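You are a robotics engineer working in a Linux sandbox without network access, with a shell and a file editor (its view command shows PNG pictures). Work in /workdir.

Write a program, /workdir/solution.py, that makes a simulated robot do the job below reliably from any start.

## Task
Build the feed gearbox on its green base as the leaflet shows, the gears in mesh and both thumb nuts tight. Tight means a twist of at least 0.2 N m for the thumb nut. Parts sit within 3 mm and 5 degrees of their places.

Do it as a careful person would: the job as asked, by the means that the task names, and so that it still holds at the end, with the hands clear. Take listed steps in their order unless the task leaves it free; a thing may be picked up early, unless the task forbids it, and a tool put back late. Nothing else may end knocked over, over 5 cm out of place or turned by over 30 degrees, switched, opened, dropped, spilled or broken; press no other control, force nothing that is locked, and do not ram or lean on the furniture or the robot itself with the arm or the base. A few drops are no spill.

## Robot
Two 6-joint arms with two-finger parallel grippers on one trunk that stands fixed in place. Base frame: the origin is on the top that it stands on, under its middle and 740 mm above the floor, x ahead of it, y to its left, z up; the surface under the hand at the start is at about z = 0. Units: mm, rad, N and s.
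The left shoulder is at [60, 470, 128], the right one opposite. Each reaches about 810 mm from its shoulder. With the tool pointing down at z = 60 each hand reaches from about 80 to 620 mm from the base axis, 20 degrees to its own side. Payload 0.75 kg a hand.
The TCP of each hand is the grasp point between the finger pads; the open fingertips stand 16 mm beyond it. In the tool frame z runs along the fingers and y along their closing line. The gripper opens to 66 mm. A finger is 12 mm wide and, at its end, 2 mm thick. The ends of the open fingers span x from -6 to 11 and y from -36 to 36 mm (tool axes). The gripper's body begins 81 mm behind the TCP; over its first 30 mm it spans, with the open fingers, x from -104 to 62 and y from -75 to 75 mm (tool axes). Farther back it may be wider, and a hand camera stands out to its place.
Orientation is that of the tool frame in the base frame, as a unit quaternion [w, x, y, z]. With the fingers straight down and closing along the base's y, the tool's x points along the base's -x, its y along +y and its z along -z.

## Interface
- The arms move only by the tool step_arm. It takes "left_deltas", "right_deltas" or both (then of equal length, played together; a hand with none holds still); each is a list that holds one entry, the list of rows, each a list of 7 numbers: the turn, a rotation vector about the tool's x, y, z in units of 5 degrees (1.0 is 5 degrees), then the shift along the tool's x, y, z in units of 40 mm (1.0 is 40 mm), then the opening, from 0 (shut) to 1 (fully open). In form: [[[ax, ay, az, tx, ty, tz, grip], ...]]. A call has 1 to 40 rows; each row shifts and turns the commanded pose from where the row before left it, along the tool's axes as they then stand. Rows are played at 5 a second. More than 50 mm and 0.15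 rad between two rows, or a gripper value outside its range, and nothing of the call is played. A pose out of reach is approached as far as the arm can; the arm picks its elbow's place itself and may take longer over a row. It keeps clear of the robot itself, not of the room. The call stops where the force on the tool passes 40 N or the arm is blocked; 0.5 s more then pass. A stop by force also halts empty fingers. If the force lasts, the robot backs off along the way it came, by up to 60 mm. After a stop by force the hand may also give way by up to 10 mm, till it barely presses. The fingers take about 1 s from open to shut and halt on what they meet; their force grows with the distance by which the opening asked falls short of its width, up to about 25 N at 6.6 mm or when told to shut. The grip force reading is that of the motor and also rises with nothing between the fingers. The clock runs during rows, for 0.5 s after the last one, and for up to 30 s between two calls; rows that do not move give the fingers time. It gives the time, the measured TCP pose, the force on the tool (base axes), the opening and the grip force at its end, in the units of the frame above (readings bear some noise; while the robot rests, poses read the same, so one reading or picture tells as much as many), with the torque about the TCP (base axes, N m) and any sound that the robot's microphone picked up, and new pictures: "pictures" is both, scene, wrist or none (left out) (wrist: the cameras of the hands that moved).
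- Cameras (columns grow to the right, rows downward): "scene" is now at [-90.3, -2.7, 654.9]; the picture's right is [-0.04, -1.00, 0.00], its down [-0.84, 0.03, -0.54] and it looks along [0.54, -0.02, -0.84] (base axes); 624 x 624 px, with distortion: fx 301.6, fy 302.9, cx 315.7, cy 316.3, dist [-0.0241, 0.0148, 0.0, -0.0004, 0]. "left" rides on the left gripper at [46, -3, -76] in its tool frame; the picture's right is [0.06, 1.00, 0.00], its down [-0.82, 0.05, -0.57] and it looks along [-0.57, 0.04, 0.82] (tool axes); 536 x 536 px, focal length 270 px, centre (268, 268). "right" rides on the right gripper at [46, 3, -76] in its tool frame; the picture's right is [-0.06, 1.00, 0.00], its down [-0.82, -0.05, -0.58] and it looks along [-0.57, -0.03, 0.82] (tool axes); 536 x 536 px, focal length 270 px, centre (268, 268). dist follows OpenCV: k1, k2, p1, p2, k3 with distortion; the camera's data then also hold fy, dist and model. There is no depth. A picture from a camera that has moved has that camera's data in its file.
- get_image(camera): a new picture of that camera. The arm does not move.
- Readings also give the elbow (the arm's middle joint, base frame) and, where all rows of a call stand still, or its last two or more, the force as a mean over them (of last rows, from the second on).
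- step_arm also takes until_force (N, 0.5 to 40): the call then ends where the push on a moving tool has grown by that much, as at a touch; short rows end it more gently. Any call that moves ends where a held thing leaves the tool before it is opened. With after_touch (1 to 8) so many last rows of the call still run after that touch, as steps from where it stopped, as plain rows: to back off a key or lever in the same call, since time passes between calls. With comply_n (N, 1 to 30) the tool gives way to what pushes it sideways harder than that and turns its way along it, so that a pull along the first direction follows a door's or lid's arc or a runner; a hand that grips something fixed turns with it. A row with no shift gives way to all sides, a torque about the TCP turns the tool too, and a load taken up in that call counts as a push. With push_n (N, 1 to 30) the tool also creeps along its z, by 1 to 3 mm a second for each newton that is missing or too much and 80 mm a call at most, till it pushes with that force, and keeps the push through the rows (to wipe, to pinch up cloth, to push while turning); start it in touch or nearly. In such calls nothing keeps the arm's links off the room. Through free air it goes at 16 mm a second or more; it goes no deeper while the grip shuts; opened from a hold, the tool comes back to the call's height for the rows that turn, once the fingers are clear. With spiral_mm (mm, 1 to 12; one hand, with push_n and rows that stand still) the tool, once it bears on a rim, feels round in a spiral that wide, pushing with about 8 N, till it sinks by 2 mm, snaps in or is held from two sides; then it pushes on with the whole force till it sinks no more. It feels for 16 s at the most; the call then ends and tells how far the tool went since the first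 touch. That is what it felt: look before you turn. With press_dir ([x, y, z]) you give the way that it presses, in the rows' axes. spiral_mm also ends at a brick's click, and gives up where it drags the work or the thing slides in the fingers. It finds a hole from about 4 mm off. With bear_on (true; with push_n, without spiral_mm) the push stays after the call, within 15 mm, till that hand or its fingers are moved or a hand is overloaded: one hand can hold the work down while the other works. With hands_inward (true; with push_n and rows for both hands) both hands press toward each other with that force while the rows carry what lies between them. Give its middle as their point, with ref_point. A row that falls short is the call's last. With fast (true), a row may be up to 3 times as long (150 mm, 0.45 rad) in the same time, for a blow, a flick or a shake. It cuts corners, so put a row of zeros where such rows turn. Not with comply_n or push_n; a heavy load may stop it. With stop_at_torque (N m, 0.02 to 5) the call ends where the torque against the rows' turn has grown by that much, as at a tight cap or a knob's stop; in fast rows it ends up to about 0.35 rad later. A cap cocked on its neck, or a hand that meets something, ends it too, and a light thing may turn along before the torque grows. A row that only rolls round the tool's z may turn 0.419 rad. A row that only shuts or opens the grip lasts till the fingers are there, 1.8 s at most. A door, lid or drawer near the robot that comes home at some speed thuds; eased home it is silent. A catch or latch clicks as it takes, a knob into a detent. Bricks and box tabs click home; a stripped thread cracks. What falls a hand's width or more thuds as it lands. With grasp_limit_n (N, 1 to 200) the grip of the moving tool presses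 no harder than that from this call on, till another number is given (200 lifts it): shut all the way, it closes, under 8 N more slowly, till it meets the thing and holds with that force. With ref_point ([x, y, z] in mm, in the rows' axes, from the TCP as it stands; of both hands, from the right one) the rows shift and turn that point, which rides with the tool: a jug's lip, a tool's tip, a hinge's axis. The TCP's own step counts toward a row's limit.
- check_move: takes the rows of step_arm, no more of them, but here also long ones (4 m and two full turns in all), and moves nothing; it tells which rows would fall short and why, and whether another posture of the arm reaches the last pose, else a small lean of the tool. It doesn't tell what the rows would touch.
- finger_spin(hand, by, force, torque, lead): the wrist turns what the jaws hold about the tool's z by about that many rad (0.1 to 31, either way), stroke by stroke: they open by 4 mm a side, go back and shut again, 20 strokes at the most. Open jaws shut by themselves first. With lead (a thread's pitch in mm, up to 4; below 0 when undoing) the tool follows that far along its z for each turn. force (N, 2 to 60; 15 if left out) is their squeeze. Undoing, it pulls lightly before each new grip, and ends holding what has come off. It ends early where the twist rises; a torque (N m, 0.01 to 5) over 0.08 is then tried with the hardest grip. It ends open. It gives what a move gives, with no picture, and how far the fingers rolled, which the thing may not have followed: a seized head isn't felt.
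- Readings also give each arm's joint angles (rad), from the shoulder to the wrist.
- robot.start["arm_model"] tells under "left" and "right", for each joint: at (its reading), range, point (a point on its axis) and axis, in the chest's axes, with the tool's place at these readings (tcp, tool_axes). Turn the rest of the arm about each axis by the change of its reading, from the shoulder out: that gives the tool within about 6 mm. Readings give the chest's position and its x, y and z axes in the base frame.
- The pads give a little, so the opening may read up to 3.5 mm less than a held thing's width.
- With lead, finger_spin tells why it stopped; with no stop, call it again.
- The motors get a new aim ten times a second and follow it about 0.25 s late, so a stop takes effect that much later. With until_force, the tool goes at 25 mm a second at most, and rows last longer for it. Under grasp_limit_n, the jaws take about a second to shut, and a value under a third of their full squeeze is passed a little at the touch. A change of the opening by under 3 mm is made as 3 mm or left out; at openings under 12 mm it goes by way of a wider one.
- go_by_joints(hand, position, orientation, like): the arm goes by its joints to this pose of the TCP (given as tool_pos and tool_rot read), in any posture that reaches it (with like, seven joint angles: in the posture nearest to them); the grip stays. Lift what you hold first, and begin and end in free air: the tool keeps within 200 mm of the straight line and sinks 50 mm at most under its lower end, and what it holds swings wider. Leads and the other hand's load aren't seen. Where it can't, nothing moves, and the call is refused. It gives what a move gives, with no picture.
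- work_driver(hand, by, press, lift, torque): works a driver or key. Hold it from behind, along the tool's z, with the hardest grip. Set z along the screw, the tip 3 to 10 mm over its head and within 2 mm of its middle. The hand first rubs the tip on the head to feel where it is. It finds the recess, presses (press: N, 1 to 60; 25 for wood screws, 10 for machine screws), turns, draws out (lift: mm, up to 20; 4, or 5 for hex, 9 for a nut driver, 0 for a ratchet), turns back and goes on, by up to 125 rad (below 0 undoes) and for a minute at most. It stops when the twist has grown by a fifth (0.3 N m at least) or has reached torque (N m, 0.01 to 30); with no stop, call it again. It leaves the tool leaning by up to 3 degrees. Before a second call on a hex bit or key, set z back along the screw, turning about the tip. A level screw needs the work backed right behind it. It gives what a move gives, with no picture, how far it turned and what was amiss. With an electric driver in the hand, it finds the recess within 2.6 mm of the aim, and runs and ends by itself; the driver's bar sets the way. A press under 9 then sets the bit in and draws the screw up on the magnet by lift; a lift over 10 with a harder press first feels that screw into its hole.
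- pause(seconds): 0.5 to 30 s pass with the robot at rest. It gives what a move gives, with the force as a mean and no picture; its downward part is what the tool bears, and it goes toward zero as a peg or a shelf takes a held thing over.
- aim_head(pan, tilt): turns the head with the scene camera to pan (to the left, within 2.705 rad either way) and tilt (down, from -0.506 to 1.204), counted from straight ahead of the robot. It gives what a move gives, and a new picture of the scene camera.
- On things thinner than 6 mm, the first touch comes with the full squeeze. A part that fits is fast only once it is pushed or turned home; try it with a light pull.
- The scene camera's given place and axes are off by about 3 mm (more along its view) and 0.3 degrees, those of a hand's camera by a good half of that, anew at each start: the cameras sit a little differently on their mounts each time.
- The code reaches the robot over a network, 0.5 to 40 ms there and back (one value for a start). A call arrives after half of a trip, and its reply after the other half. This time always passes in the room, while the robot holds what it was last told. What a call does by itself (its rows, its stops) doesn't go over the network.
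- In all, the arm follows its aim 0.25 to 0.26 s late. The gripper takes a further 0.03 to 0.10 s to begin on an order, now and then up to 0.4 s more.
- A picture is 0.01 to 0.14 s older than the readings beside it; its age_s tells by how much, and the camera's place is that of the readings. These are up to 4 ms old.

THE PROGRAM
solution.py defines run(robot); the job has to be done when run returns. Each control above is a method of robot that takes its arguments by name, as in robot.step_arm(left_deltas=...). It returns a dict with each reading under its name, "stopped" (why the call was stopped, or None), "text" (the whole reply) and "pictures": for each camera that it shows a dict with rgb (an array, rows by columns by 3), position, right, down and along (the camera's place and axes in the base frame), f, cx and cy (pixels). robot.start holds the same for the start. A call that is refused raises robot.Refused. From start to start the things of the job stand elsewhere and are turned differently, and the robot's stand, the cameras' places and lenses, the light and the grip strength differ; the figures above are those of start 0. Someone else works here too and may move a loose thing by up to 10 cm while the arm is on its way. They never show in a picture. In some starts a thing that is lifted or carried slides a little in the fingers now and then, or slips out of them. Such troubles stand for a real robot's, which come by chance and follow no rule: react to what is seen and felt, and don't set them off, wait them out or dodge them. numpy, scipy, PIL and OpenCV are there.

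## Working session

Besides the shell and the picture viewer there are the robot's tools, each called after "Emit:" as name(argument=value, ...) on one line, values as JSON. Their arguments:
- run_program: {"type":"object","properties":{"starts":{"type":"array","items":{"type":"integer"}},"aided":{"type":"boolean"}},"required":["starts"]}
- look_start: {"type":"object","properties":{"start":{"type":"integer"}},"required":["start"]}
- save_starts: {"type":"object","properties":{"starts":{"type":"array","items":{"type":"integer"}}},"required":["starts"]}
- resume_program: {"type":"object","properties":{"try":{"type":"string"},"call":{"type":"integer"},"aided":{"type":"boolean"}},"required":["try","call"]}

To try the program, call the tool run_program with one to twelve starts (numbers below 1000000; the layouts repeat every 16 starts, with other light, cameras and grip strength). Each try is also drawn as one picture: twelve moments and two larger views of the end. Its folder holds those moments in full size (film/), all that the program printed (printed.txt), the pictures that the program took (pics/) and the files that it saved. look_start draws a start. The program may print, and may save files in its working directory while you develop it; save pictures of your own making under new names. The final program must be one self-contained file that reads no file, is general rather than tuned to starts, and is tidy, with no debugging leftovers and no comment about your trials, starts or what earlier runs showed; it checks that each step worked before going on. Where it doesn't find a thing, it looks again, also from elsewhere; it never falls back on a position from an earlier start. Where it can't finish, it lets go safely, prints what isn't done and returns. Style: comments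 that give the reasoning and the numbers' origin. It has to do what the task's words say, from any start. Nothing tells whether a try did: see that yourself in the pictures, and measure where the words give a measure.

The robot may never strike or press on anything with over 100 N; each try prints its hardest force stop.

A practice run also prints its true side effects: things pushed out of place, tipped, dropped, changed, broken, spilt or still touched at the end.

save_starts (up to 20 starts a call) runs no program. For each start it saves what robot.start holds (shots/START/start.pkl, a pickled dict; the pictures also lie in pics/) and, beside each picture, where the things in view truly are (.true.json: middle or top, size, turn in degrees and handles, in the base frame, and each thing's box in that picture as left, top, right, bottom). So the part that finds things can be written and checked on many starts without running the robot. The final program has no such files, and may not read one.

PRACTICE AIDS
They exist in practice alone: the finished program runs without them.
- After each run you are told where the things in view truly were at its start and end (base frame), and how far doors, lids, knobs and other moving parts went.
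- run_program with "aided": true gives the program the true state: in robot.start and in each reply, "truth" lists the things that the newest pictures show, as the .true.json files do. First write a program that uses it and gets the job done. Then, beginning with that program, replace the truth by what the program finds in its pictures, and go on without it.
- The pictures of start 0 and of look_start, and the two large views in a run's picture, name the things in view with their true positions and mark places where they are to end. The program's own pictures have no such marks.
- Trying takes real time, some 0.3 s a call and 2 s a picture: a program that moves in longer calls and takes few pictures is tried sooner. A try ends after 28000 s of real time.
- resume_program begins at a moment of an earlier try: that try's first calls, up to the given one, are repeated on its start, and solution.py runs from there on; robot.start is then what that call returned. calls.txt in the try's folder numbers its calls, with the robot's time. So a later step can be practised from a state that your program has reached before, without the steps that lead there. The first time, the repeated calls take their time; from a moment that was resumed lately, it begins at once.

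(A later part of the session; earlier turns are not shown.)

```bash
cd /workdir; cat src/p2_vision.py; cat src/p1_geometry.py | sed -n 1,265p
```

```text
# ======================================================================================
# Pictures: a shape is found by sliding its projected edges over the picture, and then
# measured by moving its pose until those edges lie on the picture's.
# ======================================================================================

class View:
    """A picture with the pose of its camera."""

    def __init__(self, picture, camera=None, hues_only=False):
        self.picture = picture
        self.rgb = np.asarray(picture["rgb"])[..., :3].astype(np.float32)
        self.size = np.array(self.rgb.shape[1::-1])
        self.focal = np.array([picture["f"], picture.get("fy") or picture["f"]])
        self.centre = np.array([picture["cx"], picture["cy"]]) - 0.5
        self.dist = picture.get("dist")
        self.camera = camera if camera is not None else pose(
            picture["position"], square_axes(np.transpose([picture[k] for k in ("right", "down", "along")])))
        self.blind = np.zeros(self.rgb.shape[:2], bool)
        # The root evens out the contrast of dark and bright parts; the scale undoes exposure.
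        level = np.sqrt(self.rgb * (150 / max(np.percentile(self.rgb.max(2), 80), 30)) + 8)
        red, green, blue = cv2.split(cv2.GaussianBlur(level, (0, 0), 0.8))
        self.layers = cv2.merge([(red + green + blue) / 3, 1.5 * (red - green), green - blue])
        if hues_only:
            self.layers = 16 * cv2.merge([np.log(red / green), np.log(green / blue)])
        across, down = (cv2.Sobel(self.layers, cv2.CV_32F, k, 1 - k, scale=1 / 8) for k in (1, 0))
        xx, yy, xy = (across ** 2).sum(2), (down ** 2).sum(2), (across * down).sum(2)
        # Gradients under `faint` are grain and wood figure. Above it only their direction
        # counts, stored as cosine and sine of twice the angle, as the sign is not known.
        self.faint = 0.08 + 1.5 * np.sqrt(np.percentile(xx + yy, 40))
        self.directions = cv2.merge([xx - yy, 2 * xy]) / (xx + yy + self.faint ** 2)[..., None]

    def hues(self):
        """The same view without light and shade, which blur the outline of a lying shaft."""
        view = View(self.picture, self.camera, hues_only=True)
        view.blind = self.blind
        return view

    def tinted(self, colour):
        """The same view with no edges but those within 5 px of a colour (weights on log r, g, b)."""
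        strength = np.log(cv2.blur(self.rgb, (3, 3)) + 6) @ colour
        mask = cv2.dilate(np.uint8(strength > np.median(strength[~self.blind]) + 0.35), np.ones((11, 11), np.uint8))
        view = copy.copy(self)
        view.directions = self.directions * mask[..., None]
        vars(view).pop("padded_field", None)
        return view

    def project(self, points):
        local = carry(inverse(self.camera), points)
        flat = local[..., :2] / np.maximum(local[..., 2:], 1.0)
        if self.dist is not None:
            k1, k2, p1, p2, k3 = self.dist
            x, y = flat[..., 0], flat[..., 1]
            r2 = np.minimum(x * x + y * y, 4.0)
            radial = 1 + r2 * (k1 + r2 * (k2 + r2 * k3))
            flat = np.stack([x * radial + 2 * p1 * x * y + p2 * (r2 + 2 * x * x),
                             y * radial + 2 * p2 * x * y + p1 * (r2 + 2 * y * y)], -1)
        return flat * self.focal + self.centre

    def on_level(self, pixels, z):
        """Where the rays of these pixels meet the level z."""
        flat = (np.asarray(pixels, float) - self.centre) / self.focal
        if self.dist is not None:
            flat = cv2.undistortPoints(flat.reshape(-1, 1, 2), np.eye(3),
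                                       np.array(self.dist, float)).reshape(flat.shape)
        rays = np.concatenate([flat, np.ones_like(flat[..., :1])], -1) @ self.camera[:3, :3].T
        return self.camera[:3, 3] + rays * (z - self.camera[2, 3]) / np.minimum(rays[..., 2:], -1e-3)

    def shows(self, pixels):
        inside = ((pixels > 4) & (pixels < self.size - 5)).all(-1)
        index = np.clip(np.round(pixels), 0, self.size - 1).astype(int)
        return inside & ~self.blind[index[..., 1], index[..., 0]]

    def sample(self, image, pixels):
        grid = np.asarray(pixels, np.float32).reshape(len(pixels), -1, 2)
        values = cv2.remap(image, grid, None, cv2.INTER_LINEAR, borderMode=cv2.BORDER_REPLICATE)
        return values.reshape(np.shape(pixels)[:-1] + image.shape[2:])

    def visible_edges(self, shape, frame, others=(), masked=True):
        """The shape's edges in sight, in its own frame. `others` are (shape, pose) pairs."""
        eye = self.camera[:3, 3]
        points, tangents = shape.edges(carry(inverse(frame), eye))
        keep = ~shape.hides(points, carry(inverse(frame), eye), -0.4)
        world = carry(frame, points)
        for other, place in others:
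            keep &= ~other.hides(carry(inverse(place), world), carry(inverse(place), eye), 1.0)
        if masked:
            keep &= self.shows(self.project(world))
        return points[keep], tangents[keep]

    def normals(self, frame, points, tangents):
        pixels = self.project(carry(frame, points))
        along = unit(self.project(carry(frame, points + 0.1 * tangents)) - pixels)
        return pixels, np.c_[along[:, 1], -along[:, 0]]

    def agreement(self, frame, points, tangents):
        """How well these edges are borne out: 1 where all are sharp, about 0 on clutter."""
        if len(points) < 8:
            return 0.0
        pixels, normals = self.normals(frame, points, tangents)
        return float((self.sample(self.directions, pixels) * doubled(normals)).sum(1).mean())

    def slide(self, shape, frame, reach, others=()):
        """The best level shift of the pose within `reach` mm, as (agreement, pose)."""
        points, tangents = self.visible_edges(shape, frame, others, masked=False)
        if len(points) < 8:
            return 0.0, frame
        anchor = carry(frame, points.mean(0))
        span = int(np.clip(reach * self.focal[0] / np.linalg.norm(anchor - self.camera[:3, 3]), 1, 70))
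        pixels, normals = self.normals(frame, points, tangents)
        field, seen = self.padded_field
        total, count = np.zeros((2, 2 * span + 1, 2 * span + 1), np.float32)
        inside = ((pixels > -span) & (pixels < self.size + span - 1)).all(1)
        corners = np.round(pixels[inside]).astype(int) + 140 - span
        for (x, y), (cos, sin) in zip(corners, doubled(normals[inside]).astype(np.float32)):
            window = np.s_[y:y + 2 * span + 1, x:x + 2 * span + 1]
            total += cos * field[0][window] + sin * field[1][window]
            count += seen[window]
        # A thing that is mostly out of sight must not win on a few lucky edges.
        total /= np.maximum(count, 0.5 * len(points))
        y, x = np.unravel_index(total.argmax(), total.shape)
        found = self.on_level(self.project(anchor) + [x - span, y - span], anchor[2])
        return float(total[y, x]), shifted(frame, found - anchor)

    def padded_field(self):
        soft = cv2.GaussianBlur(self.directions, (0, 0), 0.8) * ~self.blind[..., None]
        return [np.pad(soft[..., k], 140) for k in (0, 1)], np.pad((~self.blind).astype(np.float32), 140)

    def nearest_edges(self, pixels, normals, reach):
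        """Offset along each normal to the most likely edge, and how clear that edge is."""
        steps = np.arange(-np.ceil(reach) - 1.5, np.ceil(reach) + 1.6, 0.5)
        values = self.sample(self.layers, pixels[:, None] + steps[:, None] * normals[:, None])
        slope = np.linalg.norm(values[:, 4:] - values[:, :-4], axis=2) / 2
        steps = steps[3:-3]
        before, peak, after = slope[:, :-2], slope[:, 1:-1], slope[:, 2:]
        clear = peak / (peak + 1.5 * self.faint) * ((peak >= before) & (peak > after))
        best = (clear * np.exp(-0.7 * (steps / reach) ** 2)).argmax(1)
        before, peak, after, clear = (a[np.arange(len(best)), best] for a in (before, peak, after, clear))
        fraction = 0.25 * (before - after) / np.minimum(before - 2 * peak + after, -1e-6)
        offsets = steps[best] + np.clip(fraction, -0.25, 0.25)
        aligned = (self.sample(self.directions, pixels + offsets[:, None] * normals) * doubled(normals)).sum(1)
        return offsets, (clear > 0) * np.clip(aligned, 0, 1)

    def fit(self, shape, start, doubt, others=(), expected=None, pivot=None, reaches=(4, 3, 2, 1.5, 1.5)):
        """Refines a pose. `doubt` is the covariance of the expected pose, about the pivot."""
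        expected = start if expected is None else expected
        pivot = expected[:3, 3] if pivot is None else pivot
        stiffness = np.linalg.inv(doubt)
        frame, weight = start, np.zeros((6, 6))
        for reach in reaches:
            points, tangents = self.visible_edges(shape, frame, others)
            if len(points) < 8:
                return Sighting(frame, 0.0, 0, weight)
            pixels, normals = self.normals(frame, points, tangents)
            offsets, trust = self.nearest_edges(pixels, normals, reach)
            world = carry(frame, points)
            slopes = np.stack([((self.project(world + 0.01 * axis) - pixels) * normals).sum(1) / 0.01
                               for axis in np.eye(3)], 1)
            slopes = np.c_[slopes, np.cross(world - pivot, slopes)]
            away, change = change_between(expected, frame, pivot), np.zeros(6)
            for _ in range(3):
                # Neighbouring samples share their errors, so each counts as good to 0.7 px only.
                weights = trust / (1 + ((offsets - slopes @ change) / (0.3 * reach)) ** 2) / 0.7 ** 2
                weight = slopes.T @ (weights[:, None] * slopes)
                change = np.linalg.solve(weight + stiffness, slopes.T @ (weights * offsets) - stiffness @ away)
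            frame = changed(frame, change, pivot)
        return Sighting(frame, self.agreement(frame, points, tangents), len(points), weight)

    def locate(self, shape, candidates, doubt, reach, others=(), reaches=(4, 3, 2, 1.5, 1.5)):
        """Searches within `reach` mm of each of these poses, and measures the best finds."""
        slid = sorted(((*self.slide(shape, frame, reach, others), frame) for frame in candidates), key=lambda s: -s[0])
        return clearest(self.fit(shape, start, doubt, others, frame, start[:3, 3], reaches) for _, start, frame in slid[:3])


class Sighting:
    """A measured pose, the agreement of its edges, their number and their information matrix."""

    def __init__(self, frame, score, count, weight):
        self.pose, self.score, self.count, self.weight = frame, score, count, weight


def clearest(sightings):
    return max(sightings, key=lambda sighting: sighting.score)


def best_after_margins(tries):
    """The clearest of (margin, sighting) pairs, when each has paid its margin."""
    return max(tries, key=lambda option: option[1].score - option[0])[1]


def evidence(sighting, rivals):
    """Where one shape is a part of another, both fit: the one that explains more edges wins."""
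    return (sighting.score - 0.7 * clearest(rivals).score) * sighting.count


def likeliest(sightings):
    return max(sightings, key=lambda sighting: evidence(sighting, sightings))


def doubled(normals):
    return np.c_[normals[:, 0] ** 2 - normals[:, 1] ** 2, 2 * normals[:, 0] * normals[:, 1]]
"""Builds the feed gearbox on its green base, in the leaflet's order.

The arms read several mm and degrees off and the fits have a few tenths of a mm of play, so the
work is steered by pictures and finished by feel:
- The head camera charts the table. Each arm is calibrated on pictures of the base.
- A hand camera measures each part by fitting a model of its edges: where it lies, how it sits
  in the fingers, and where it is over the base.
- The soft arm feels the part onto its shaft or into its hole, and a last picture confirms the seat.
- The nuts are turned down stroke by stroke, and the wrist's torque tells when they are tight.
A part that slips out is looked for, stood up if it has tumbled, and taken again.
"""

import contextlib
import copy
import functools
import itertools

import cv2
import numpy as np
from scipy import ndimage
from scipy.optimize import least_squares
from scipy.spatial.transform import Rotation

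# ======================================================================================
# Poses: 4 x 4 matrices in mm. A small change is six numbers: shift, then rotation vector.
# ======================================================================================

DEG = np.pi / 180
UP = np.array([0.0, 0.0, 1.0])


def turn(vector):
    return cv2.Rodrigues(np.asarray(vector, float))[0]


def turn_vector(matrix):
    return Rotation.from_matrix(matrix).as_rotvec()


def pose(position=(0, 0, 0), axes=None):
    result = np.eye(4)
    result[:3, 3] = position
    if axes is not None:
        result[:3, :3] = axes
    return result


def upright(position, yaw=0.0):
    return pose(position, turn([0, 0, yaw]))


def inverse(frame):
    return pose(-frame[:3, :3].T @ frame[:3, 3], frame[:3, :3].T)


def carry(frame, points):
    return np.asarray(points, float) @ frame[:3, :3].T + frame[:3, 3]


def shifted(frame, shift):
    return pose(frame[:3, 3] + shift, frame[:3, :3])


def spun(frame, yaws):
    """The frame, turned about its own z by each of these angles."""
    return np.array([frame @ upright([0, 0, 0], yaw) for yaw in yaws])


def changed(frame, change, pivot=None):
    """The frame after a small change, which turns it about the pivot (its origin if none)."""
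    pivot = frame[:3, 3] if pivot is None else pivot
    spin = turn(change[3:])
    return pose(pivot + spin @ (frame[:3, 3] - pivot) + change[:3], spin @ frame[:3, :3])


def change_between(start, end, pivot=None):
    pivot = start[:3, 3] if pivot is None else pivot
    spin = end[:3, :3] @ start[:3, :3].T
    return np.r_[end[:3, 3] - pivot - spin @ (start[:3, 3] - pivot), turn_vector(spin)]


def square_axes(matrix):
    """The rotation nearest to a matrix whose entries were rounded."""
    left, _, right = np.linalg.svd(np.asarray(matrix, float))
    return left @ right


def unit(vector):
    return vector / np.maximum(np.linalg.norm(vector, axis=-1, keepdims=True), 1e-9)


def swing(start, end):
    """The shortest rotation that takes one direction to another."""
    axis = np.cross(unit(start), unit(end))
    return turn(unit(axis) * np.arctan2(np.linalg.norm(axis), unit(start) @ unit(end)))


def yaw_of(frame):
    return np.arctan2(frame[1, 0], frame[0, 0])


def lean_of(frame):
    return np.arccos(np.clip(frame[2, 2], -1, 1))


def wrap(angle, period=2 * np.pi):
    return (angle + period / 2) % period - period / 2


def heading(angle):
    return np.array([np.cos(angle), np.sin(angle), 0.0])


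def hand_axes(yaw, tilt=0.0):
    """Fingers down, the hand camera looking along the yaw, the fingertips tilted that way."""
    return turn([0, 0, yaw]) @ turn([0, -tilt, 0]) @ np.diag([-1.0, 1.0, -1.0])


def spread(shift, angle, axes=None):
    """Covariance of a small change from its standard deviations (mm, degrees) along axes."""
    sigma = np.r_[np.broadcast_to(shift, 3), np.broadcast_to(angle, 3) * DEG]
    both = np.kron(np.eye(2), np.eye(3) if axes is None else axes)
    return both @ np.diag(sigma ** 2) @ both.T


# ======================================================================================
# Shapes: the edges that a camera sees of a thing, and the solids that hide or obstruct.
# Each stands on z = 0 of its own frame. Sizes were measured in hand-camera pictures.
# ======================================================================================

class Shape:
    def __init__(self, teeth=0):
        self.points = np.zeros((0, 3))
        self.tangents = np.zeros((0, 3))
        self.barrels = []   # x, y, radius, bottom, top: their outline depends on the view
        self.faces = []     # edges at z = 0, bottom, top: they show at the end that faces the camera
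        self.rounds = []    # x, y, core radius, outer radius, bottom, top
        self.boxes = []     # x, y, half length in x, in y, bottom, top
        self.teeth = teeth

    def edge(self, points, tangents):
        self.points = np.vstack([self.points, points])
        self.tangents = np.vstack([self.tangents, unit(np.asarray(tangents, float))])
        return self

    def line(self, start, end, step=4.0):
        start, end = np.array(start, float), np.array(end, float)
        count = max(1, round(np.linalg.norm(end - start) / step))
        along = (np.arange(count)[:, None] + 0.5) / count
        return self.edge(start + along * (end - start), np.tile(end - start, (count, 1)))

    def ring(self, radius, z, x=0.0, y=0.0, first=0.0, sweep=2 * np.pi, step=1.6):
        count = max(2, round(radius * sweep / step))
        angle = first + (np.arange(count) + 0.5) * sweep / count
        cos, sin = np.cos(angle), np.sin(angle)
        return self.edge(np.c_[x + radius * cos, y + radius * sin, np.full(count, z)],
                         np.c_[-sin, cos, np.zeros(count)])

    def barrel(self, radius, bottom, top, x=0.0, y=0.0):
        self.barrels.append((x, y, radius, bottom, top))
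        self.rounds.append((x, y, radius, radius, bottom, top))
        return self

    def cylinder(self, radius, bottom, top, x=0.0, y=0.0):
        return self.barrel(radius, bottom, top, x, y).ring(radius, top, x, y).ring(radius, bottom, x, y)

    def bore(self, radius, top):
        return self.ring(radius, top, step=1.0).ring(radius, 0, step=1.0)

    def outline(self, half_x, half_y, corner, z, step=4.0):
        """A rectangle with round corners."""
        x, y = half_x - corner, half_y - corner
        for k, (side_x, side_y) in enumerate([(1, 1), (-1, 1), (-1, -1), (1, -1)]):
            self.ring(corner, z, side_x * x, side_y * y, k * np.pi / 2, np.pi / 2, 3.0)
        for side in (-1, 1):
            self.line([side * half_x, -y, z], [side * half_x, y, z], step)
            self.line([-x, side * half_y, z], [x, side * half_y, z], step)
        return self

    def box(self, half_x, half_y, bottom, top, x=0.0, y=0.0):
        self.boxes.append((x, y, half_x, half_y, bottom, top))
        return self

    def wheel(self, teeth, bottom, top, first=0.0):
        """A spur wheel of module 2, so that its pitch radius in mm equals its number of teeth."""
        face, flank = Shape(), np.array([[teeth - 2.3, 1.35, 0], [teeth - 0.3, 1.5, 0], [teeth + 1.9, 0.5, 0]])
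        for k in range(teeth):
            angle = first + 2 * np.pi * k / teeth
            for side in (1, -1):
                corners = flank * [1, side, 1] @ turn([0, 0, angle]).T
                face.edge((corners[1:] + corners[:-1]) / 2, corners[1:] - corners[:-1])
            face.ring(teeth - 2.6, 0, first=angle + 0.7 * np.pi / teeth, sweep=0.6 * np.pi / teeth)
        self.faces.append((face, bottom, top))
        self.rounds.append((0, 0, teeth - 2.5, teeth + 2, bottom, top))
        return self

    def phases(self):
        """Yaws that cover one pitch of the teeth."""
        return np.arange(4) * np.pi / 2 / self.teeth if self.teeth else [0.0]

    def edges(self, eye):
        """Points and tangents of all edges, for a camera at this place in the shape's frame."""
        points, tangents = [self.points], [self.tangents]
        for face, bottom, top in self.faces:
            level = (top if 2 * eye[2] > bottom + top else bottom) * UP
            # Seen edge-on, a face would agree with any straight line, so then fewer of its points count.
            every = max(1, round(0.5 / max(abs(unit(eye - level)[2]), 0.05)))
            points.append(face.points[::every] + level)
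            tangents.append(face.tangents[::every])
        for x, y, radius, bottom, top in self.barrels:
            distance = np.hypot(eye[0] - x, eye[1] - y)
            if distance < 1.3 * radius:
                continue
            count = max(2, round((top - bottom) * distance / np.linalg.norm(eye - [x, y, top]) / 1.6))
            heights = bottom + (top - bottom) * (np.arange(count)[:, None] + 0.5) / count
            for side in (-1, 1):
                angle = np.arctan2(eye[1] - y, eye[0] - x) + side * np.arccos(radius / distance)
                points.append([x, y, 0] + radius * heading(angle) + heights * UP)
                tangents.append(np.tile(UP, (count, 1)))
        return np.vstack(points), np.vstack(tangents)

    def hides(self, points, eye, margin):
        """Which points the solids hide from the eye. The margin widens them; a shape that is
        tested against its own edges gets a negative one, and then teeth do not count."""
        ray = eye - points
        ray[np.abs(ray) < 1e-6] = 1e-6
        hidden = np.zeros(len(points), bool)

        def span(axis, low, high):
            ends = (np.array([[low], [high]]) - points[:, axis]) / ray[:, axis]
            return np.maximum(ends.min(0), 0), np.minimum(ends.max(0), 1)

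        for x, y, core, outer, bottom, top in self.rounds:
            enter, leave = span(2, bottom + 0.3, top - 0.3)
            offset, flat = points[:, :2] - [x, y], ray[:, :2]
            nearest = np.clip(-(offset * flat).sum(1) / (flat ** 2).sum(1), enter, leave)
            miss = np.linalg.norm(offset + nearest[:, None] * flat, axis=1)
            hidden |= (enter < leave) & (miss < (core if margin < 0 else outer) + margin)
        for x, y, half_x, half_y, bottom, top in self.boxes:
            spans = np.array([span(0, x - half_x - margin, x + half_x + margin),
                              span(1, y - half_y - margin, y + half_y + margin),
                              span(2, bottom + 0.3, top - 0.3)])
            hidden |= spans[:, 0].max(0) < spans[:, 1].min(0)
        return hidden

    def corners(self):
        """Points round the top and bottom of every solid."""
        rims = [[x, y, z] + outer * heading(angle) for x, y, _, outer, *levels in self.rounds
                for z in levels for angle in np.arange(12) * np.pi / 6]
        sides = [[x + along * half_x, y + side * half_y, z] for x, y, half_x, half_y, *levels in self.boxes
                 for z in levels for side in (-1, 0, 1) for along in np.linspace(-1, 1, 15)]
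        return np.array(rims + sides)

    def distance(self, points):
        """Distance from each point to the nearest solid, negative inside."""
        nearest = np.full(len(points), np.inf)
        for solid, is_round in [(s, True) for s in self.rounds] + [(s, False) for s in self.boxes]:
            x, y, first, second, bottom, top = solid
            offset = points[:, :2] - [x, y]
            sideways = (np.linalg.norm(offset, axis=1, keepdims=True) - second if is_round
                        else np.abs(offset) - [first, second])
            beyond = np.c_[sideways, np.abs(points[:, 2] - (bottom + top) / 2) - (top - bottom) / 2]
            nearest = np.minimum(nearest, np.linalg.norm(np.maximum(beyond, 0), axis=1)
                                 + np.minimum(beyond.max(1), 0))
        return nearest
```

```bash
cd /workdir; cat src/pa_build.py
```

```text
# ======================================================================================
# Building: the leaflet's steps.
# ======================================================================================

SHAFT_TOP, PLATE_TOP = 74.0, POST_TOP + 10
# Each part in the leaflet's order, with its place along the base (x runs to the right of one
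# who reads the label), the height of its underside, and that of the rim or tip that it meets first.
STEPS = ([("shaft", x, SHAFT_TOP - 68, BASE_TOP) for x in (0, -HOLE_PITCH, HOLE_PITCH)]
         + [("double gear", 0, BASE_TOP, SHAFT_TOP), ("pinion", -HOLE_PITCH, BASE_TOP, SHAFT_TOP),
            ("collar", HOLE_PITCH, BASE_TOP, SHAFT_TOP), ("output gear", HOLE_PITCH, BASE_TOP + 14, SHAFT_TOP),
            ("plate", 0, POST_TOP, SHAFT_TOP)]
         + [("bush", x, POST_TOP, SHAFT_TOP) for x in (0, -HOLE_PITCH, HOLE_PITCH)]
         + [("nut", x, PLATE_TOP, STUD_TOP) for x in (-POST_PITCH, POST_PITCH)])
MESHING = ("pinion", "output gear")
# Heights over its seat at which a part meets a second edge: teeth, the studs or the plate's holes.
LEDGES = {"pinion": 12, "output gear": 12, "plate": STUD_TOP - POST_TOP - 3, "bush": 10}
SEATED = 3.5    # the pictures put a part that is on its seat 0 to 2 mm above it
THREAD = 1.25 / (2 * np.pi)     # mm a radian, M8
FLAT = np.pi / 8                # the nut's knurled rim has 16 flats
# Twists on the nut in N m, beyond what the wrist reads while the nut runs free: three times the
# reading's noise, what the job asks, that and twice the noise, and what the hand aims for unless
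# its pads slip first. The thread's own drag is left out, so such a twist errs on the low side.
BEARING, TIGHT, SURELY_TIGHT, VERY_TIGHT = 0.08, 0.2, 0.25, 0.29
NOT_FOUND = "it was not found"


class Builder(Handler):
    def fetch(self, place):
        """Brings a hand to hold a part for this place, and returns its arm."""
        stuck = []
        # Where the survey shows none, the head looks from other angles, then the spots at which a
        # hand camera saw nothing get a second look, and last the hands search the whole table.
        remedies = [lambda: self.survey(0.35), lambda: self.survey(-0.35), self.survey_afresh, lambda: self.search(place.kind)]
        for _ in range(20):
            self.survey()
            suspects, self.suspects = self.suspects, []
            if suspects and place.kind != "plate" and self.hunt(place.kind, suspects):
                continue
            parts = self.candidates(place, stuck)
            while remedies and not parts and not stuck:
                remedies.pop(0)()
                parts = self.candidates(place, stuck)
            trace("survey", None, (), [(t.kind, t.pose[:2, 3].astype(int).tolist()) for t in parts])
            if not parts:
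                self.nudge(first_of(stuck, NOT_FOUND))
                stuck = []
                continue
            part = parts[0]
            part.become(place.kind, part.pose, part.kinds)
            # If no one grip suits both ends of the way, the part goes by way of a spot on the table.
            goals = itertools.chain([place], [] if part.tumbled else self.free_spots(part, place))
            goal = next((goal for goal in goals if self.plan(part, goal)), None)
            if goal:
                arm = self.pick_up(part, goal)
                if arm and part.tumbled:
                    self.stand_up(arm)
                elif arm and goal is not place:
                    self.set_aside(arm, goal)
                elif arm:
                    return arm
            else:
                # It takes two looks that agree before the hand may push at a thing.
                seen, middle, view = part in self.identified, part.middle, self.view_of(part.middle)
                found = self.examine(view, part, 30) if view else self.dismiss(part)
                if found and seen and np.linalg.norm(part.middle - middle) < 5:
                    stuck.append(part)
        raise Trouble("it could not be picked up")

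    def candidates(self, place, stuck):
        """The loose things that may be the part for this place: the surest first, then the nearest."""
        return sorted((thing for thing in self.things(*self.fitted, *stuck) if place.kind in thing.kinds),
                      key=lambda thing: (thing.kinds.index(place.kind), len(thing.kinds), thing not in self.identified,
                                         np.linalg.norm(thing.pose[:3, 3] - place.pose[:3, 3])))

    # ---------------------------------------------------------------- measuring at the base

    def register(self, arm, held=()):
        """Measures the held part, the base and what stands on it in one picture, so that what is
        left of the arm's errors drops out between them."""
        view, tip, held = arm.look(), carry(arm.tool, TIP), list(held)
        if arm.part:
            self.check_hold(arm, view)
            held = [(arm.part.shape, arm.tool @ arm.hold)]
        others = held + self.near(tip, self.base)
        level = upright(self.base.pose[:3, 3] * [1, 1, 0], yaw_of(self.base.pose))
        found = view.fit(self.base.shape, self.base.pose, spread([2, 2, 1.2], [0.3, 0.3, 0.6]), others, level, tip,
                         (6, 4, 3, 2, 1.5, 1.5))
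        if found.score < 0.6:
            pushed = view.locate(self.base.shape, spun(level, np.arange(-9, 10, 3) * DEG), spread([10, 10, 1.2], [0.3, 0.3, 3]), 25, others)
            found = pushed if pushed.score > found.score + 0.1 else found
        change = change_between(self.base.pose, found.pose, tip) * [1, 1, 1, 57, 57, 57]   # trace
        if found.score < 0.45:
            trace("register", view, [(self.base.shape, found.pose, others)], "FAILED", found.score, found.count, change)
            raise Trouble("the base is not where it was")
        self.move(self.base, found.pose)
        for part in self.fitted:
            if part.kind in ("shaft", "double gear", "plate"):
                seen = self.measure_fitted(view, part, held)
                if seen.score > 0.55 and seen.count > 40:
                    self.note_fitted(part, seen.pose)
        trace("register", view, [(t.shape, t.pose, held + self.near(t.pose[:3, 3], t)) for t in [self.base] + self.fitted], found.score, found.count, change)
        return view

    def note_fitted(self, part, seen):
        """A part on its seat is at a known height and level, whatever the picture says; only a shaft leans."""
        position = [*seen[:2, 3], part.place.pose[2, 3]]
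        part.pose = pose(position, seen[:3, :3] if part.kind == "shaft" else turned_like(part.place.pose, seen)[:3, :3])
        if part not in self.fitted:
            self.fitted.append(part)
            self.suspects = []

    def measure_fitted(self, view, part, held=(), height=0.0):
        """A part at its place or so far above it. A shaft can lean by 2 degrees in its hole."""
        others = list(held) + self.near(part.pose[:3, 3], part)
        expected = shifted(turned_like(part.place.pose, part.pose), height * UP)
        if part.kind == "shaft":
            return view.fit(part.shape, expected, spread([0.2, 0.2, 1], [1.2, 1.2, 0.01]), others, None,
                            carry(expected, 8 * UP), (6, 4, 3, 2, 1.5))
        if part.shape.teeth:
            return sight(view, part.kind, expected, spread([0.7, 0.7, 1], [0.7, 0.7, 10]), 1, others)
        return view.fit(part.shape, expected, spread([0.7, 0.7, 1], 0.5), others, reaches=(5, 3, 2, 1.5, 1.5))

    def yaws_at(self, arm, place):
        """The yaws that the held part may have at its place: for a nut, that at the start of a
        stroke; for a wheel, those at which its teeth fall into the gaps of the double gear's."""
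        if place.kind == "nut":
            return [yaw_of(inverse(place.pose) @ self.stroke_range(arm, place)[0] @ arm.hold)]
        if place.kind not in MESHING:
            return yaws_for(place.kind)
        teeth = SHAPES[place.kind].teeth
        double = next(part for part in self.fitted if part.kind == "double gear")
        yaw = yaw_of(inverse(self.base.pose) @ double.pose)
        # Count in pitches from the line between the shafts to a tooth, on both wheels in the
        # same sense: in mesh the two counts add up to one half.
        if place.kind == "pinion":
            other, towards = (yaw + np.pi / 26 - np.pi) * 26 / (2 * np.pi), 0
        else:
            other, towards = yaw * 14 / (2 * np.pi), np.pi - np.pi / 26
        return towards + (0.5 - other + np.arange(teeth)) * 2 * np.pi / teeth

    def tool_for(self, arm, place, yaw, height):
        """The tool pose that has the held part so far above its place. On a shaft it follows the shaft's lean."""
        goal = place.pose @ upright(height * UP, yaw)
        for shaft in self.fitted:
            if shaft.kind == "shaft" and place.kind != "plate" and shaft.place.frame[0, 3] == place.frame[0, 3] and height > 14:
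                goal[:2, 3] = carry(shaft.pose, min(goal[2, 3] - shaft.pose[2, 3], 68) * UP)[:2]
        return goal @ inverse(arm.hold)

    def offset(self, arm, place):
        """Where the held part is, seen from its place."""
        return (inverse(place.pose) @ arm.tool @ arm.hold)[:3, 3]

    # ---------------------------------------------------------------- fitting

    def approach(self, arm, place, yaws):
        """Brings the part to 3 mm over its entry, looking twice on the way. Returns its yaw."""
        yaw = self.bring(arm, place, yaws)
        self.register(arm)
        arm.come_down(self.tool_for(arm, place, yaw, place.depth + 11), (0,), arm.hold[:3, 3], 3, pictures="wrist")
        self.register(arm)
        arm.come_down(self.tool_for(arm, place, yaw, place.depth + 3), (3, 0), arm.hold[:3, 3], 0.8)
        arm.settle()
        trace_pose("above", self, arm, place)
        return yaw

    def sink(self, arm, place, yaw, height, radius=0.0, rock=0.0, **options):
        """Aims the part at a height, and returns where it gets to. The arm yields 2 mm to the
        newton, so a rim stops it gently. A chamfer catches it from 1.5 mm off; to catch it from
        farther, it circles on the way with this radius, and a wheel rocks by this angle. The
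        last rows run straight, so that the part is not left pressed to one side."""
        top = (inverse(place.pose) @ arm.true_tool(arm.aim) @ arm.hold)[2, 3]
        rows = 38 if radius else int(abs(top - height) / 2.5) + 1
        tools = []
        for share in np.arange(1, rows + 1) / rows:
            swell = np.clip(8 * min(share, 0.88 - share), 0, 1)
            tool = self.tool_for(arm, place, yaw + swell * rock * np.sin(7 * np.pi * share), top + share * (height - top))
            tools.append(shifted(tool, swell * radius * heading(10 * np.pi * share)))
        arm.follow(arm.angles_for(tools, arm.aim)[0], rest=2, touching=True, **options)
        trace_pose(f"sink {height:.0f} r{radius}", self, arm, place)
        return self.offset(arm, place)[2]

    def pass_edge(self, arm, place, yaw, edge, radius, rock=0.0):
        """Feels the part past an edge at this height, and tells whether it has got past."""
        height = self.sink(arm, place, yaw, edge - 8, radius, rock)
        # Friction in the joints can hold the arm back by some mm, which a firmer push tells from a rim.
        if edge - 4 < height < edge - 0.5:
            height = self.sink(arm, place, yaw, edge - 13)
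        return height < edge - 4

    def enter(self, arm, place):
        """Starts the part on its shaft or stud, or in its hole."""
        for radius in (1.6, 2.2, 2.8, 2.0):
            yaw = self.approach(arm, place, self.yaws_at(arm, place))
            if place.kind == "nut":
                # A nut stays on the tip until it is turned, so the picture has to tell.
                self.sink(arm, place, yaw, place.depth - 7, radius - 0.6, pictures="wrist")
                self.register(arm)
                trace_pose("nut on", self, arm, place)
                if np.hypot(*self.offset(arm, place)[:2]) < 2:
                    return
            elif self.pass_edge(arm, place, yaw, place.depth, radius):
                return
            trace("MISSED")
            self.sink(arm, place, yaw, place.depth + 15)
        raise Trouble(f"the {place.kind} did not enter")

    def seat(self, arm, place):
        """Takes a part that has entered down to its seat, or as far as it will go."""
        turned = yaw_of(inverse(place.pose) @ arm.tool @ arm.hold)
        yaw = min(self.yaws_at(arm, place), key=lambda other: abs(wrap(other - turned)))
        ledge = LEDGES.get(place.kind)
        if ledge and self.offset(arm, place)[2] > ledge - 4:
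            pitch = 2 * np.pi / arm.part.shape.teeth if place.kind in MESHING else 0.0
            for radius, rock in [(1.0, 0.15), (1.5, 0.7), (2.5, 0.7)]:
                self.sink(arm, place, yaw, ledge + 2)
                if self.pass_edge(arm, place, yaw, ledge, radius, rock * pitch):
                    break
                trace("LEDGE")
            else:
                return
        while self.offset(arm, place)[2] > 14:
            aim = max(self.offset(arm, place)[2] - 15, 4)
            if self.sink(arm, place, yaw, aim) > aim + 6 and self.sink(arm, place, yaw, aim, 1.5) > aim + 6:
                trace("JAMMED")
                return
        if self.sink(arm, place, yaw, -4) > SEATED:
            trace("HIGH")
            self.sink(arm, place, yaw, -6, 1.3)

    def find_at(self, arm, place, left):
        """The part that the hand camera sees at the place or above it, or None. `left` is the
        part that the fingers have just let go of there, if any."""
        part = left or Thing(place.kind, place.pose)
        part.place = place
        if np.linalg.norm((arm.tool - place.pose)[:2, 3]) > 60:
            arm.opening = open_gap(part.kind, 7)
            self.travel(arm, shifted(self.grip_at(arm, part), (place.depth + 30) * UP), pictures="wrist")
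        view = self.register(arm, [(part.shape, part.pose)] if left else [])
        heights = {0, LEDGES.get(place.kind, 6), np.clip((part.pose - place.pose)[2, 3], 0, place.depth)}
        # The edges of an empty place can agree by up to 0.55; a higher reading has to fit clearly better.
        tries = [(0.1 * (height > 0), self.measure_fitted(view, part, height=height)) for height in heights]
        seen = best_after_margins(tries)
        trace("released", None, (), seen.score, seen.count, (inverse(place.pose) @ seen.pose)[:3, 3], truly(part.kind, seen.pose))
        part.pose = seen.pose
        return part if seen.score > (0.35 if left else 0.6) else None

    def grip_at(self, arm, part):
        """A tool pose that grips a part at its place or above it."""
        if part.kind == "nut":
            return shifted(self.stroke_range(arm, part.place)[0], (part.pose - part.place.pose)[:3, 3])
        plan = self.plan(part, part.place, [arm])
        if not plan:
            raise Trouble(f"the hand has no room to take the {part.kind} again")
        return plan[2]

    def take_again(self, arm, part):
        """Grips a part that has stopped short of its seat."""
        trace("AGAIN")
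        tool = self.grip_at(arm, part)
        arm.grip(open_gap(part.kind, 5))
        self.travel(arm, shifted(tool, LOOK_HEIGHT * UP))
        arm.follow(arm.line(shifted(tool, 24 * UP), 10))
        with self.trying(tool):
            self.close_on(arm, part, tool)
        arm.settle()

    # ---------------------------------------------------------------- the nuts

    def stroke_range(self, arm, place):
        """Tool poses at the nut, 0.1 rad apart in the sense that tightens, through the longest
        stretch in which the wrist can roll and the hand has room."""
        middle = place.pose @ grip_pose("nut", 0, 0)
        rolled = arm.angles_for(middle)[0] @ arm.roll
        tools = np.array([middle @ upright([0, 0, 0], angle - rolled) for angle in np.arange(-2.4, 2.41, 0.1)])
        free = room_for_hand(self.things(), tools, open_gap("nut", 5)) > 2
        stretches, count = ndimage.label(free)
        if count == 0:
            raise Trouble("the hand has no room to turn the nut")
        return tools[stretches == np.bincount(stretches)[1:].argmax() + 1]

    def turn_nut(self, arm, angle, step, **options):
        count = max(round(angle / step), 1)
        tools = [shifted(arm.tool @ upright([0, 0, 0], angle * share), -THREAD * angle * share * UP)
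                 for share in np.arange(1, count + 1) / count]
        arm.follow(arm.angles_for(tools, arm.angles + np.outer(np.arange(1, count + 1) / count, angle * arm.roll))[0], **options)
        return arm.reply[arm.side + "_wrist_torque"][2]

    def tighten(self, arm, drag):
        """Adds twist in small steps, and returns the most that the nut has had. Pads that slip
        ride up on the knurls and walk off the nut, so it ends at the first signs of that."""
        start, twists, gaps = arm.tool[:3, 3], [0.0], [arm.gap]
        for step in range(14):
            twists.append(self.turn_nut(arm, 0.035, 0.035, rest=2) - drag)
            gaps.append(arm.gap)
            trace("twist", None, (), twists[-1], arm.tool[:3, 3], arm.gap)
            most = np.convolve(twists, [0.5, 0.5], "valid").max()      # of two readings, against their noise
            # Pads that have closed on the knurls' crests give no twist until they have slid off them.
            running_free = step >= 4 and most < BEARING and arm.gap > gaps[-4] - 0.15
            slipping = arm.gap > min(gaps) + 0.55 or np.linalg.norm(arm.tool[:3, 3] - start) > 1.5
            if most > VERY_TIGHT or running_free or slipping:
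                break
        return most

    def screw_on(self, arm, place):
        """Turns the nut down stroke by stroke, looking at it before each new grip, until it is tight."""
        tools = self.stroke_range(arm, place)
        # The last 0.5 rad of the range are kept for tightening; a call has room for 3.9 rad.
        stroke = np.clip(0.1 * (len(tools) - 6), 0.3, 3.9)
        height, drags, twists, limit = min(self.offset(arm, place)[2], place.depth - 1), [0.1], [], 0.05
        nut, arm.part = arm.part, None
        nut.place, nut.pose = place, arm.tool @ arm.hold
        trace_state("nut", self, arm, place, nut)
        # The thread takes about 40 rad. Once the nut bears, it is only turned in small steps.
        for _ in range(int(60 / stroke) + 6):
            gripped, bears = arm.tool[:3, 3], bool(twists)
            if not bears:
                # Slowly, as a stop takes 0.25 s to act, and 0.2 rad past the seat the pads would slip.
                drag = self.turn_nut(arm, stroke, 0.1, stop_at_torque=limit)
                trace("stroke", None, (), limit, drag, arm.tool[:3, 3] - gripped, arm.gap, bool(arm.reply["stopped"]))
                bears = arm.reply["stopped"] or drag > np.median(drags) + BEARING
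                drags += [] if bears else [abs(drag)]
            self.check_nut_grip(arm, gripped)
            twist = self.tighten(arm, np.median(drags)) if bears else 0.0
            if bears and twist < BEARING:
                limit = min(limit + 0.03, 0.11)     # it was only a rough spot in the thread
            # A nut that bears can't turn to suit the pads, so they come back by a whole number of flats.
            askew = yaw_of(inverse(tools[0]) @ arm.tool) % FLAT if twist > BEARING else 0.0
            start = pose(arm.tool[:3, 3], (tools[0] @ upright([0, 0, 0], askew))[:3, :3])
            arm.grip(open_gap("nut", 5))
            back = arm.angles_for(start)[0] - arm.angles
            arm.follow(arm.angles + np.linspace(0, 1, int(np.abs(back).max() / 0.14) + 6)[1:, None] * back, pictures="wrist")
            seen = self.measure_fitted(self.register(arm), nut, height=max(height - THREAD * stroke, 0))
            height = (inverse(place.pose) @ seen.pose)[2, 3]
            trace("nut seen", None, (), seen.score, (inverse(place.pose) @ seen.pose)[:3, 3], twist, truly("nut", seen.pose))
            if seen.score < 0.4:
                raise Trouble("it can't be made out on its stud")
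            nut.pose = seen.pose
            # A nut that binds at the top of its thread gives twist as well, but it is seen
            # about 7 mm over the plate, and a seated one at most 2 mm.
            twists = twists + [twist] if twist > BEARING and height < 4 else []
            if twists and (twist > SURELY_TIGHT or len(twists) == 3):
                if max(twists) <= TIGHT:
                    self.doubts.append(f"one nut took only {max(twists):.2f} N m before the pads slipped")
                self.note_fitted(nut, nut.pose)
                return arm.lift(45)
            start[:3, 3] = carry(nut.pose, GRIPS["nut"][1] * UP) - start[:3, :3] @ pinch_point("nut")
            arm.come_down(start, (), pinch_point("nut"), 0.8)
            arm.grip(0)
            self.check_nut_grip(arm, start[:3, 3])
        raise Trouble("it did not become tight")

    def check_nut_grip(self, arm, gripped):
        """Fingers that have left the nut's middle would push the loose base about by the nut."""
        if arm.gap < GRIPS["nut"][0] - 2 or np.linalg.norm(arm.tool[:2, 3] - gripped[:2]) > 6:
            raise Trouble("the fingers have come off it")

    # ---------------------------------------------------------------- the whole job

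    def release(self, place):
        """Opens the hands and raises them clear. A part that has entered is let go where it is,
        and returned: drawn off again, it could bind and bring its shaft along. Any other is kept."""
        left = None
        for arm in self.arms:
            if arm.part:
                offset = self.offset(arm, place)
                if np.hypot(*offset[:2]) < 6 and offset[2] < place.depth - 3:
                    left, arm.part = arm.part, None
                    left.pose = arm.tool @ arm.hold
            if arm.opening == 0 and not arm.part:
                arm.grip(max(arm.gap + 8, open_gap(place.kind, 4)))
                arm.lift(20 if place.kind == "shaft" else 45, pictures="wrist")
            elif arm.tool[2, 3] < 120:
                arm.lift(45)
        return left

    def put_down(self, place):
        """Stands what a hand still holds on the table, so that it can be taken in a fresh grip."""
        for arm in self.arms:
            if arm.part and arm.part.tumbled:
                self.stand_up(arm)
            elif arm.part:
                arm.part.pose = arm.tool @ arm.hold
                spots = (spot for spot in self.free_spots(arm.part, place)
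                         if self.best_yaw(arm, spot, yaws_for(spot.kind)) is not None)
                self.set_aside(arm, first_of(spots, f"there is no room to put the {place.kind} down"))

    def fit_part(self, place):
        """Fits a part and checks it. Each round goes on from wherever the one before has left it."""
        self.place, arm, troubled, searches = place, None, False, 0
        for attempt in range(12):
            try:
                left = self.release(place) if attempt else None
                if troubled:
                    self.survey()
                troubled = False
                self.put_down(place)
                part = arm and self.find_at(arm, place, left)
                if not part:
                    arm = None      # nothing is at the place, even if the next line fails
                    arm = self.fetch(place)
                    self.enter(arm, place)
                elif place.kind != "nut" and (part.pose - place.pose)[2, 3] < SEATED:
                    return self.note_fitted(part, part.pose)
                else:
                    self.take_again(arm, part)
                if place.kind == "nut":
                    return self.screw_on(arm, place)
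                self.seat(arm, place)
            except (Trouble, self.robot.Refused) as trouble:
                trace("TROUBLE", None, (), trouble)
                print(f"Trouble with the {place.kind}: {trouble}.")
                troubled = True
                trace_state("trouble", self, place)
                searches += str(trouble) == NOT_FOUND
                if searches == 2:   # the whole table has been gone over twice
                    break
        raise Trouble(f"the {place.kind} could not be fitted")

    def prepare(self):
        """Finds the base, if need be with the head turned, and calibrates both arms on it."""
        for pan in (0, 0.35, -0.35):
            if "base" not in self.large:
                with contextlib.suppress(Trouble):
                    self.survey(pan)
        if "base" not in self.large:
            raise Trouble("the base was not found")
        for arm in self.arms:
            self.calibrate(arm)

    def build(self):
        """Fits what is not fitted yet, in the leaflet's order."""
        for kind, x, z, entry in STEPS[len(self.fitted):]:
            trace_state(f"step{len(self.fitted)}", self)
            self.fit_part(Place(kind, pose([x, 0, z]), self.base, entry - z))

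    def withdraw(self):
        """Leaves the hands empty and clear, however far the job has got. A step that fails does
        not keep the next one from being tried."""
        steps = [functools.partial(self.park, arm) for arm in self.arms]
        if self.place and len(self.fitted) < len(STEPS):
            steps = [functools.partial(step, self.place) for step in (self.release, self.put_down)] + steps
        for step in steps:
            try:
                step()
            except (Trouble, self.robot.Refused) as trouble:
                print(f"While clearing the hands: {trouble}.")


def run(robot):
    builder = Builder(robot)
    try:
        builder.prepare()
        builder.build()
        trace("DONE")
        print(f"The gearbox is built, but {' and '.join(builder.doubts)}." if builder.doubts
              else "The gearbox is built, with both nuts tight.")
    except (Trouble, robot.Refused) as trouble:
        trace("EXC", None, (), trouble)
        missing = ", ".join(kind for kind, *_ in STEPS[len(builder.fitted):])
        print(f"The job is not finished, as {trouble}. Not fitted: {missing}.")
    builder.withdraw()
```

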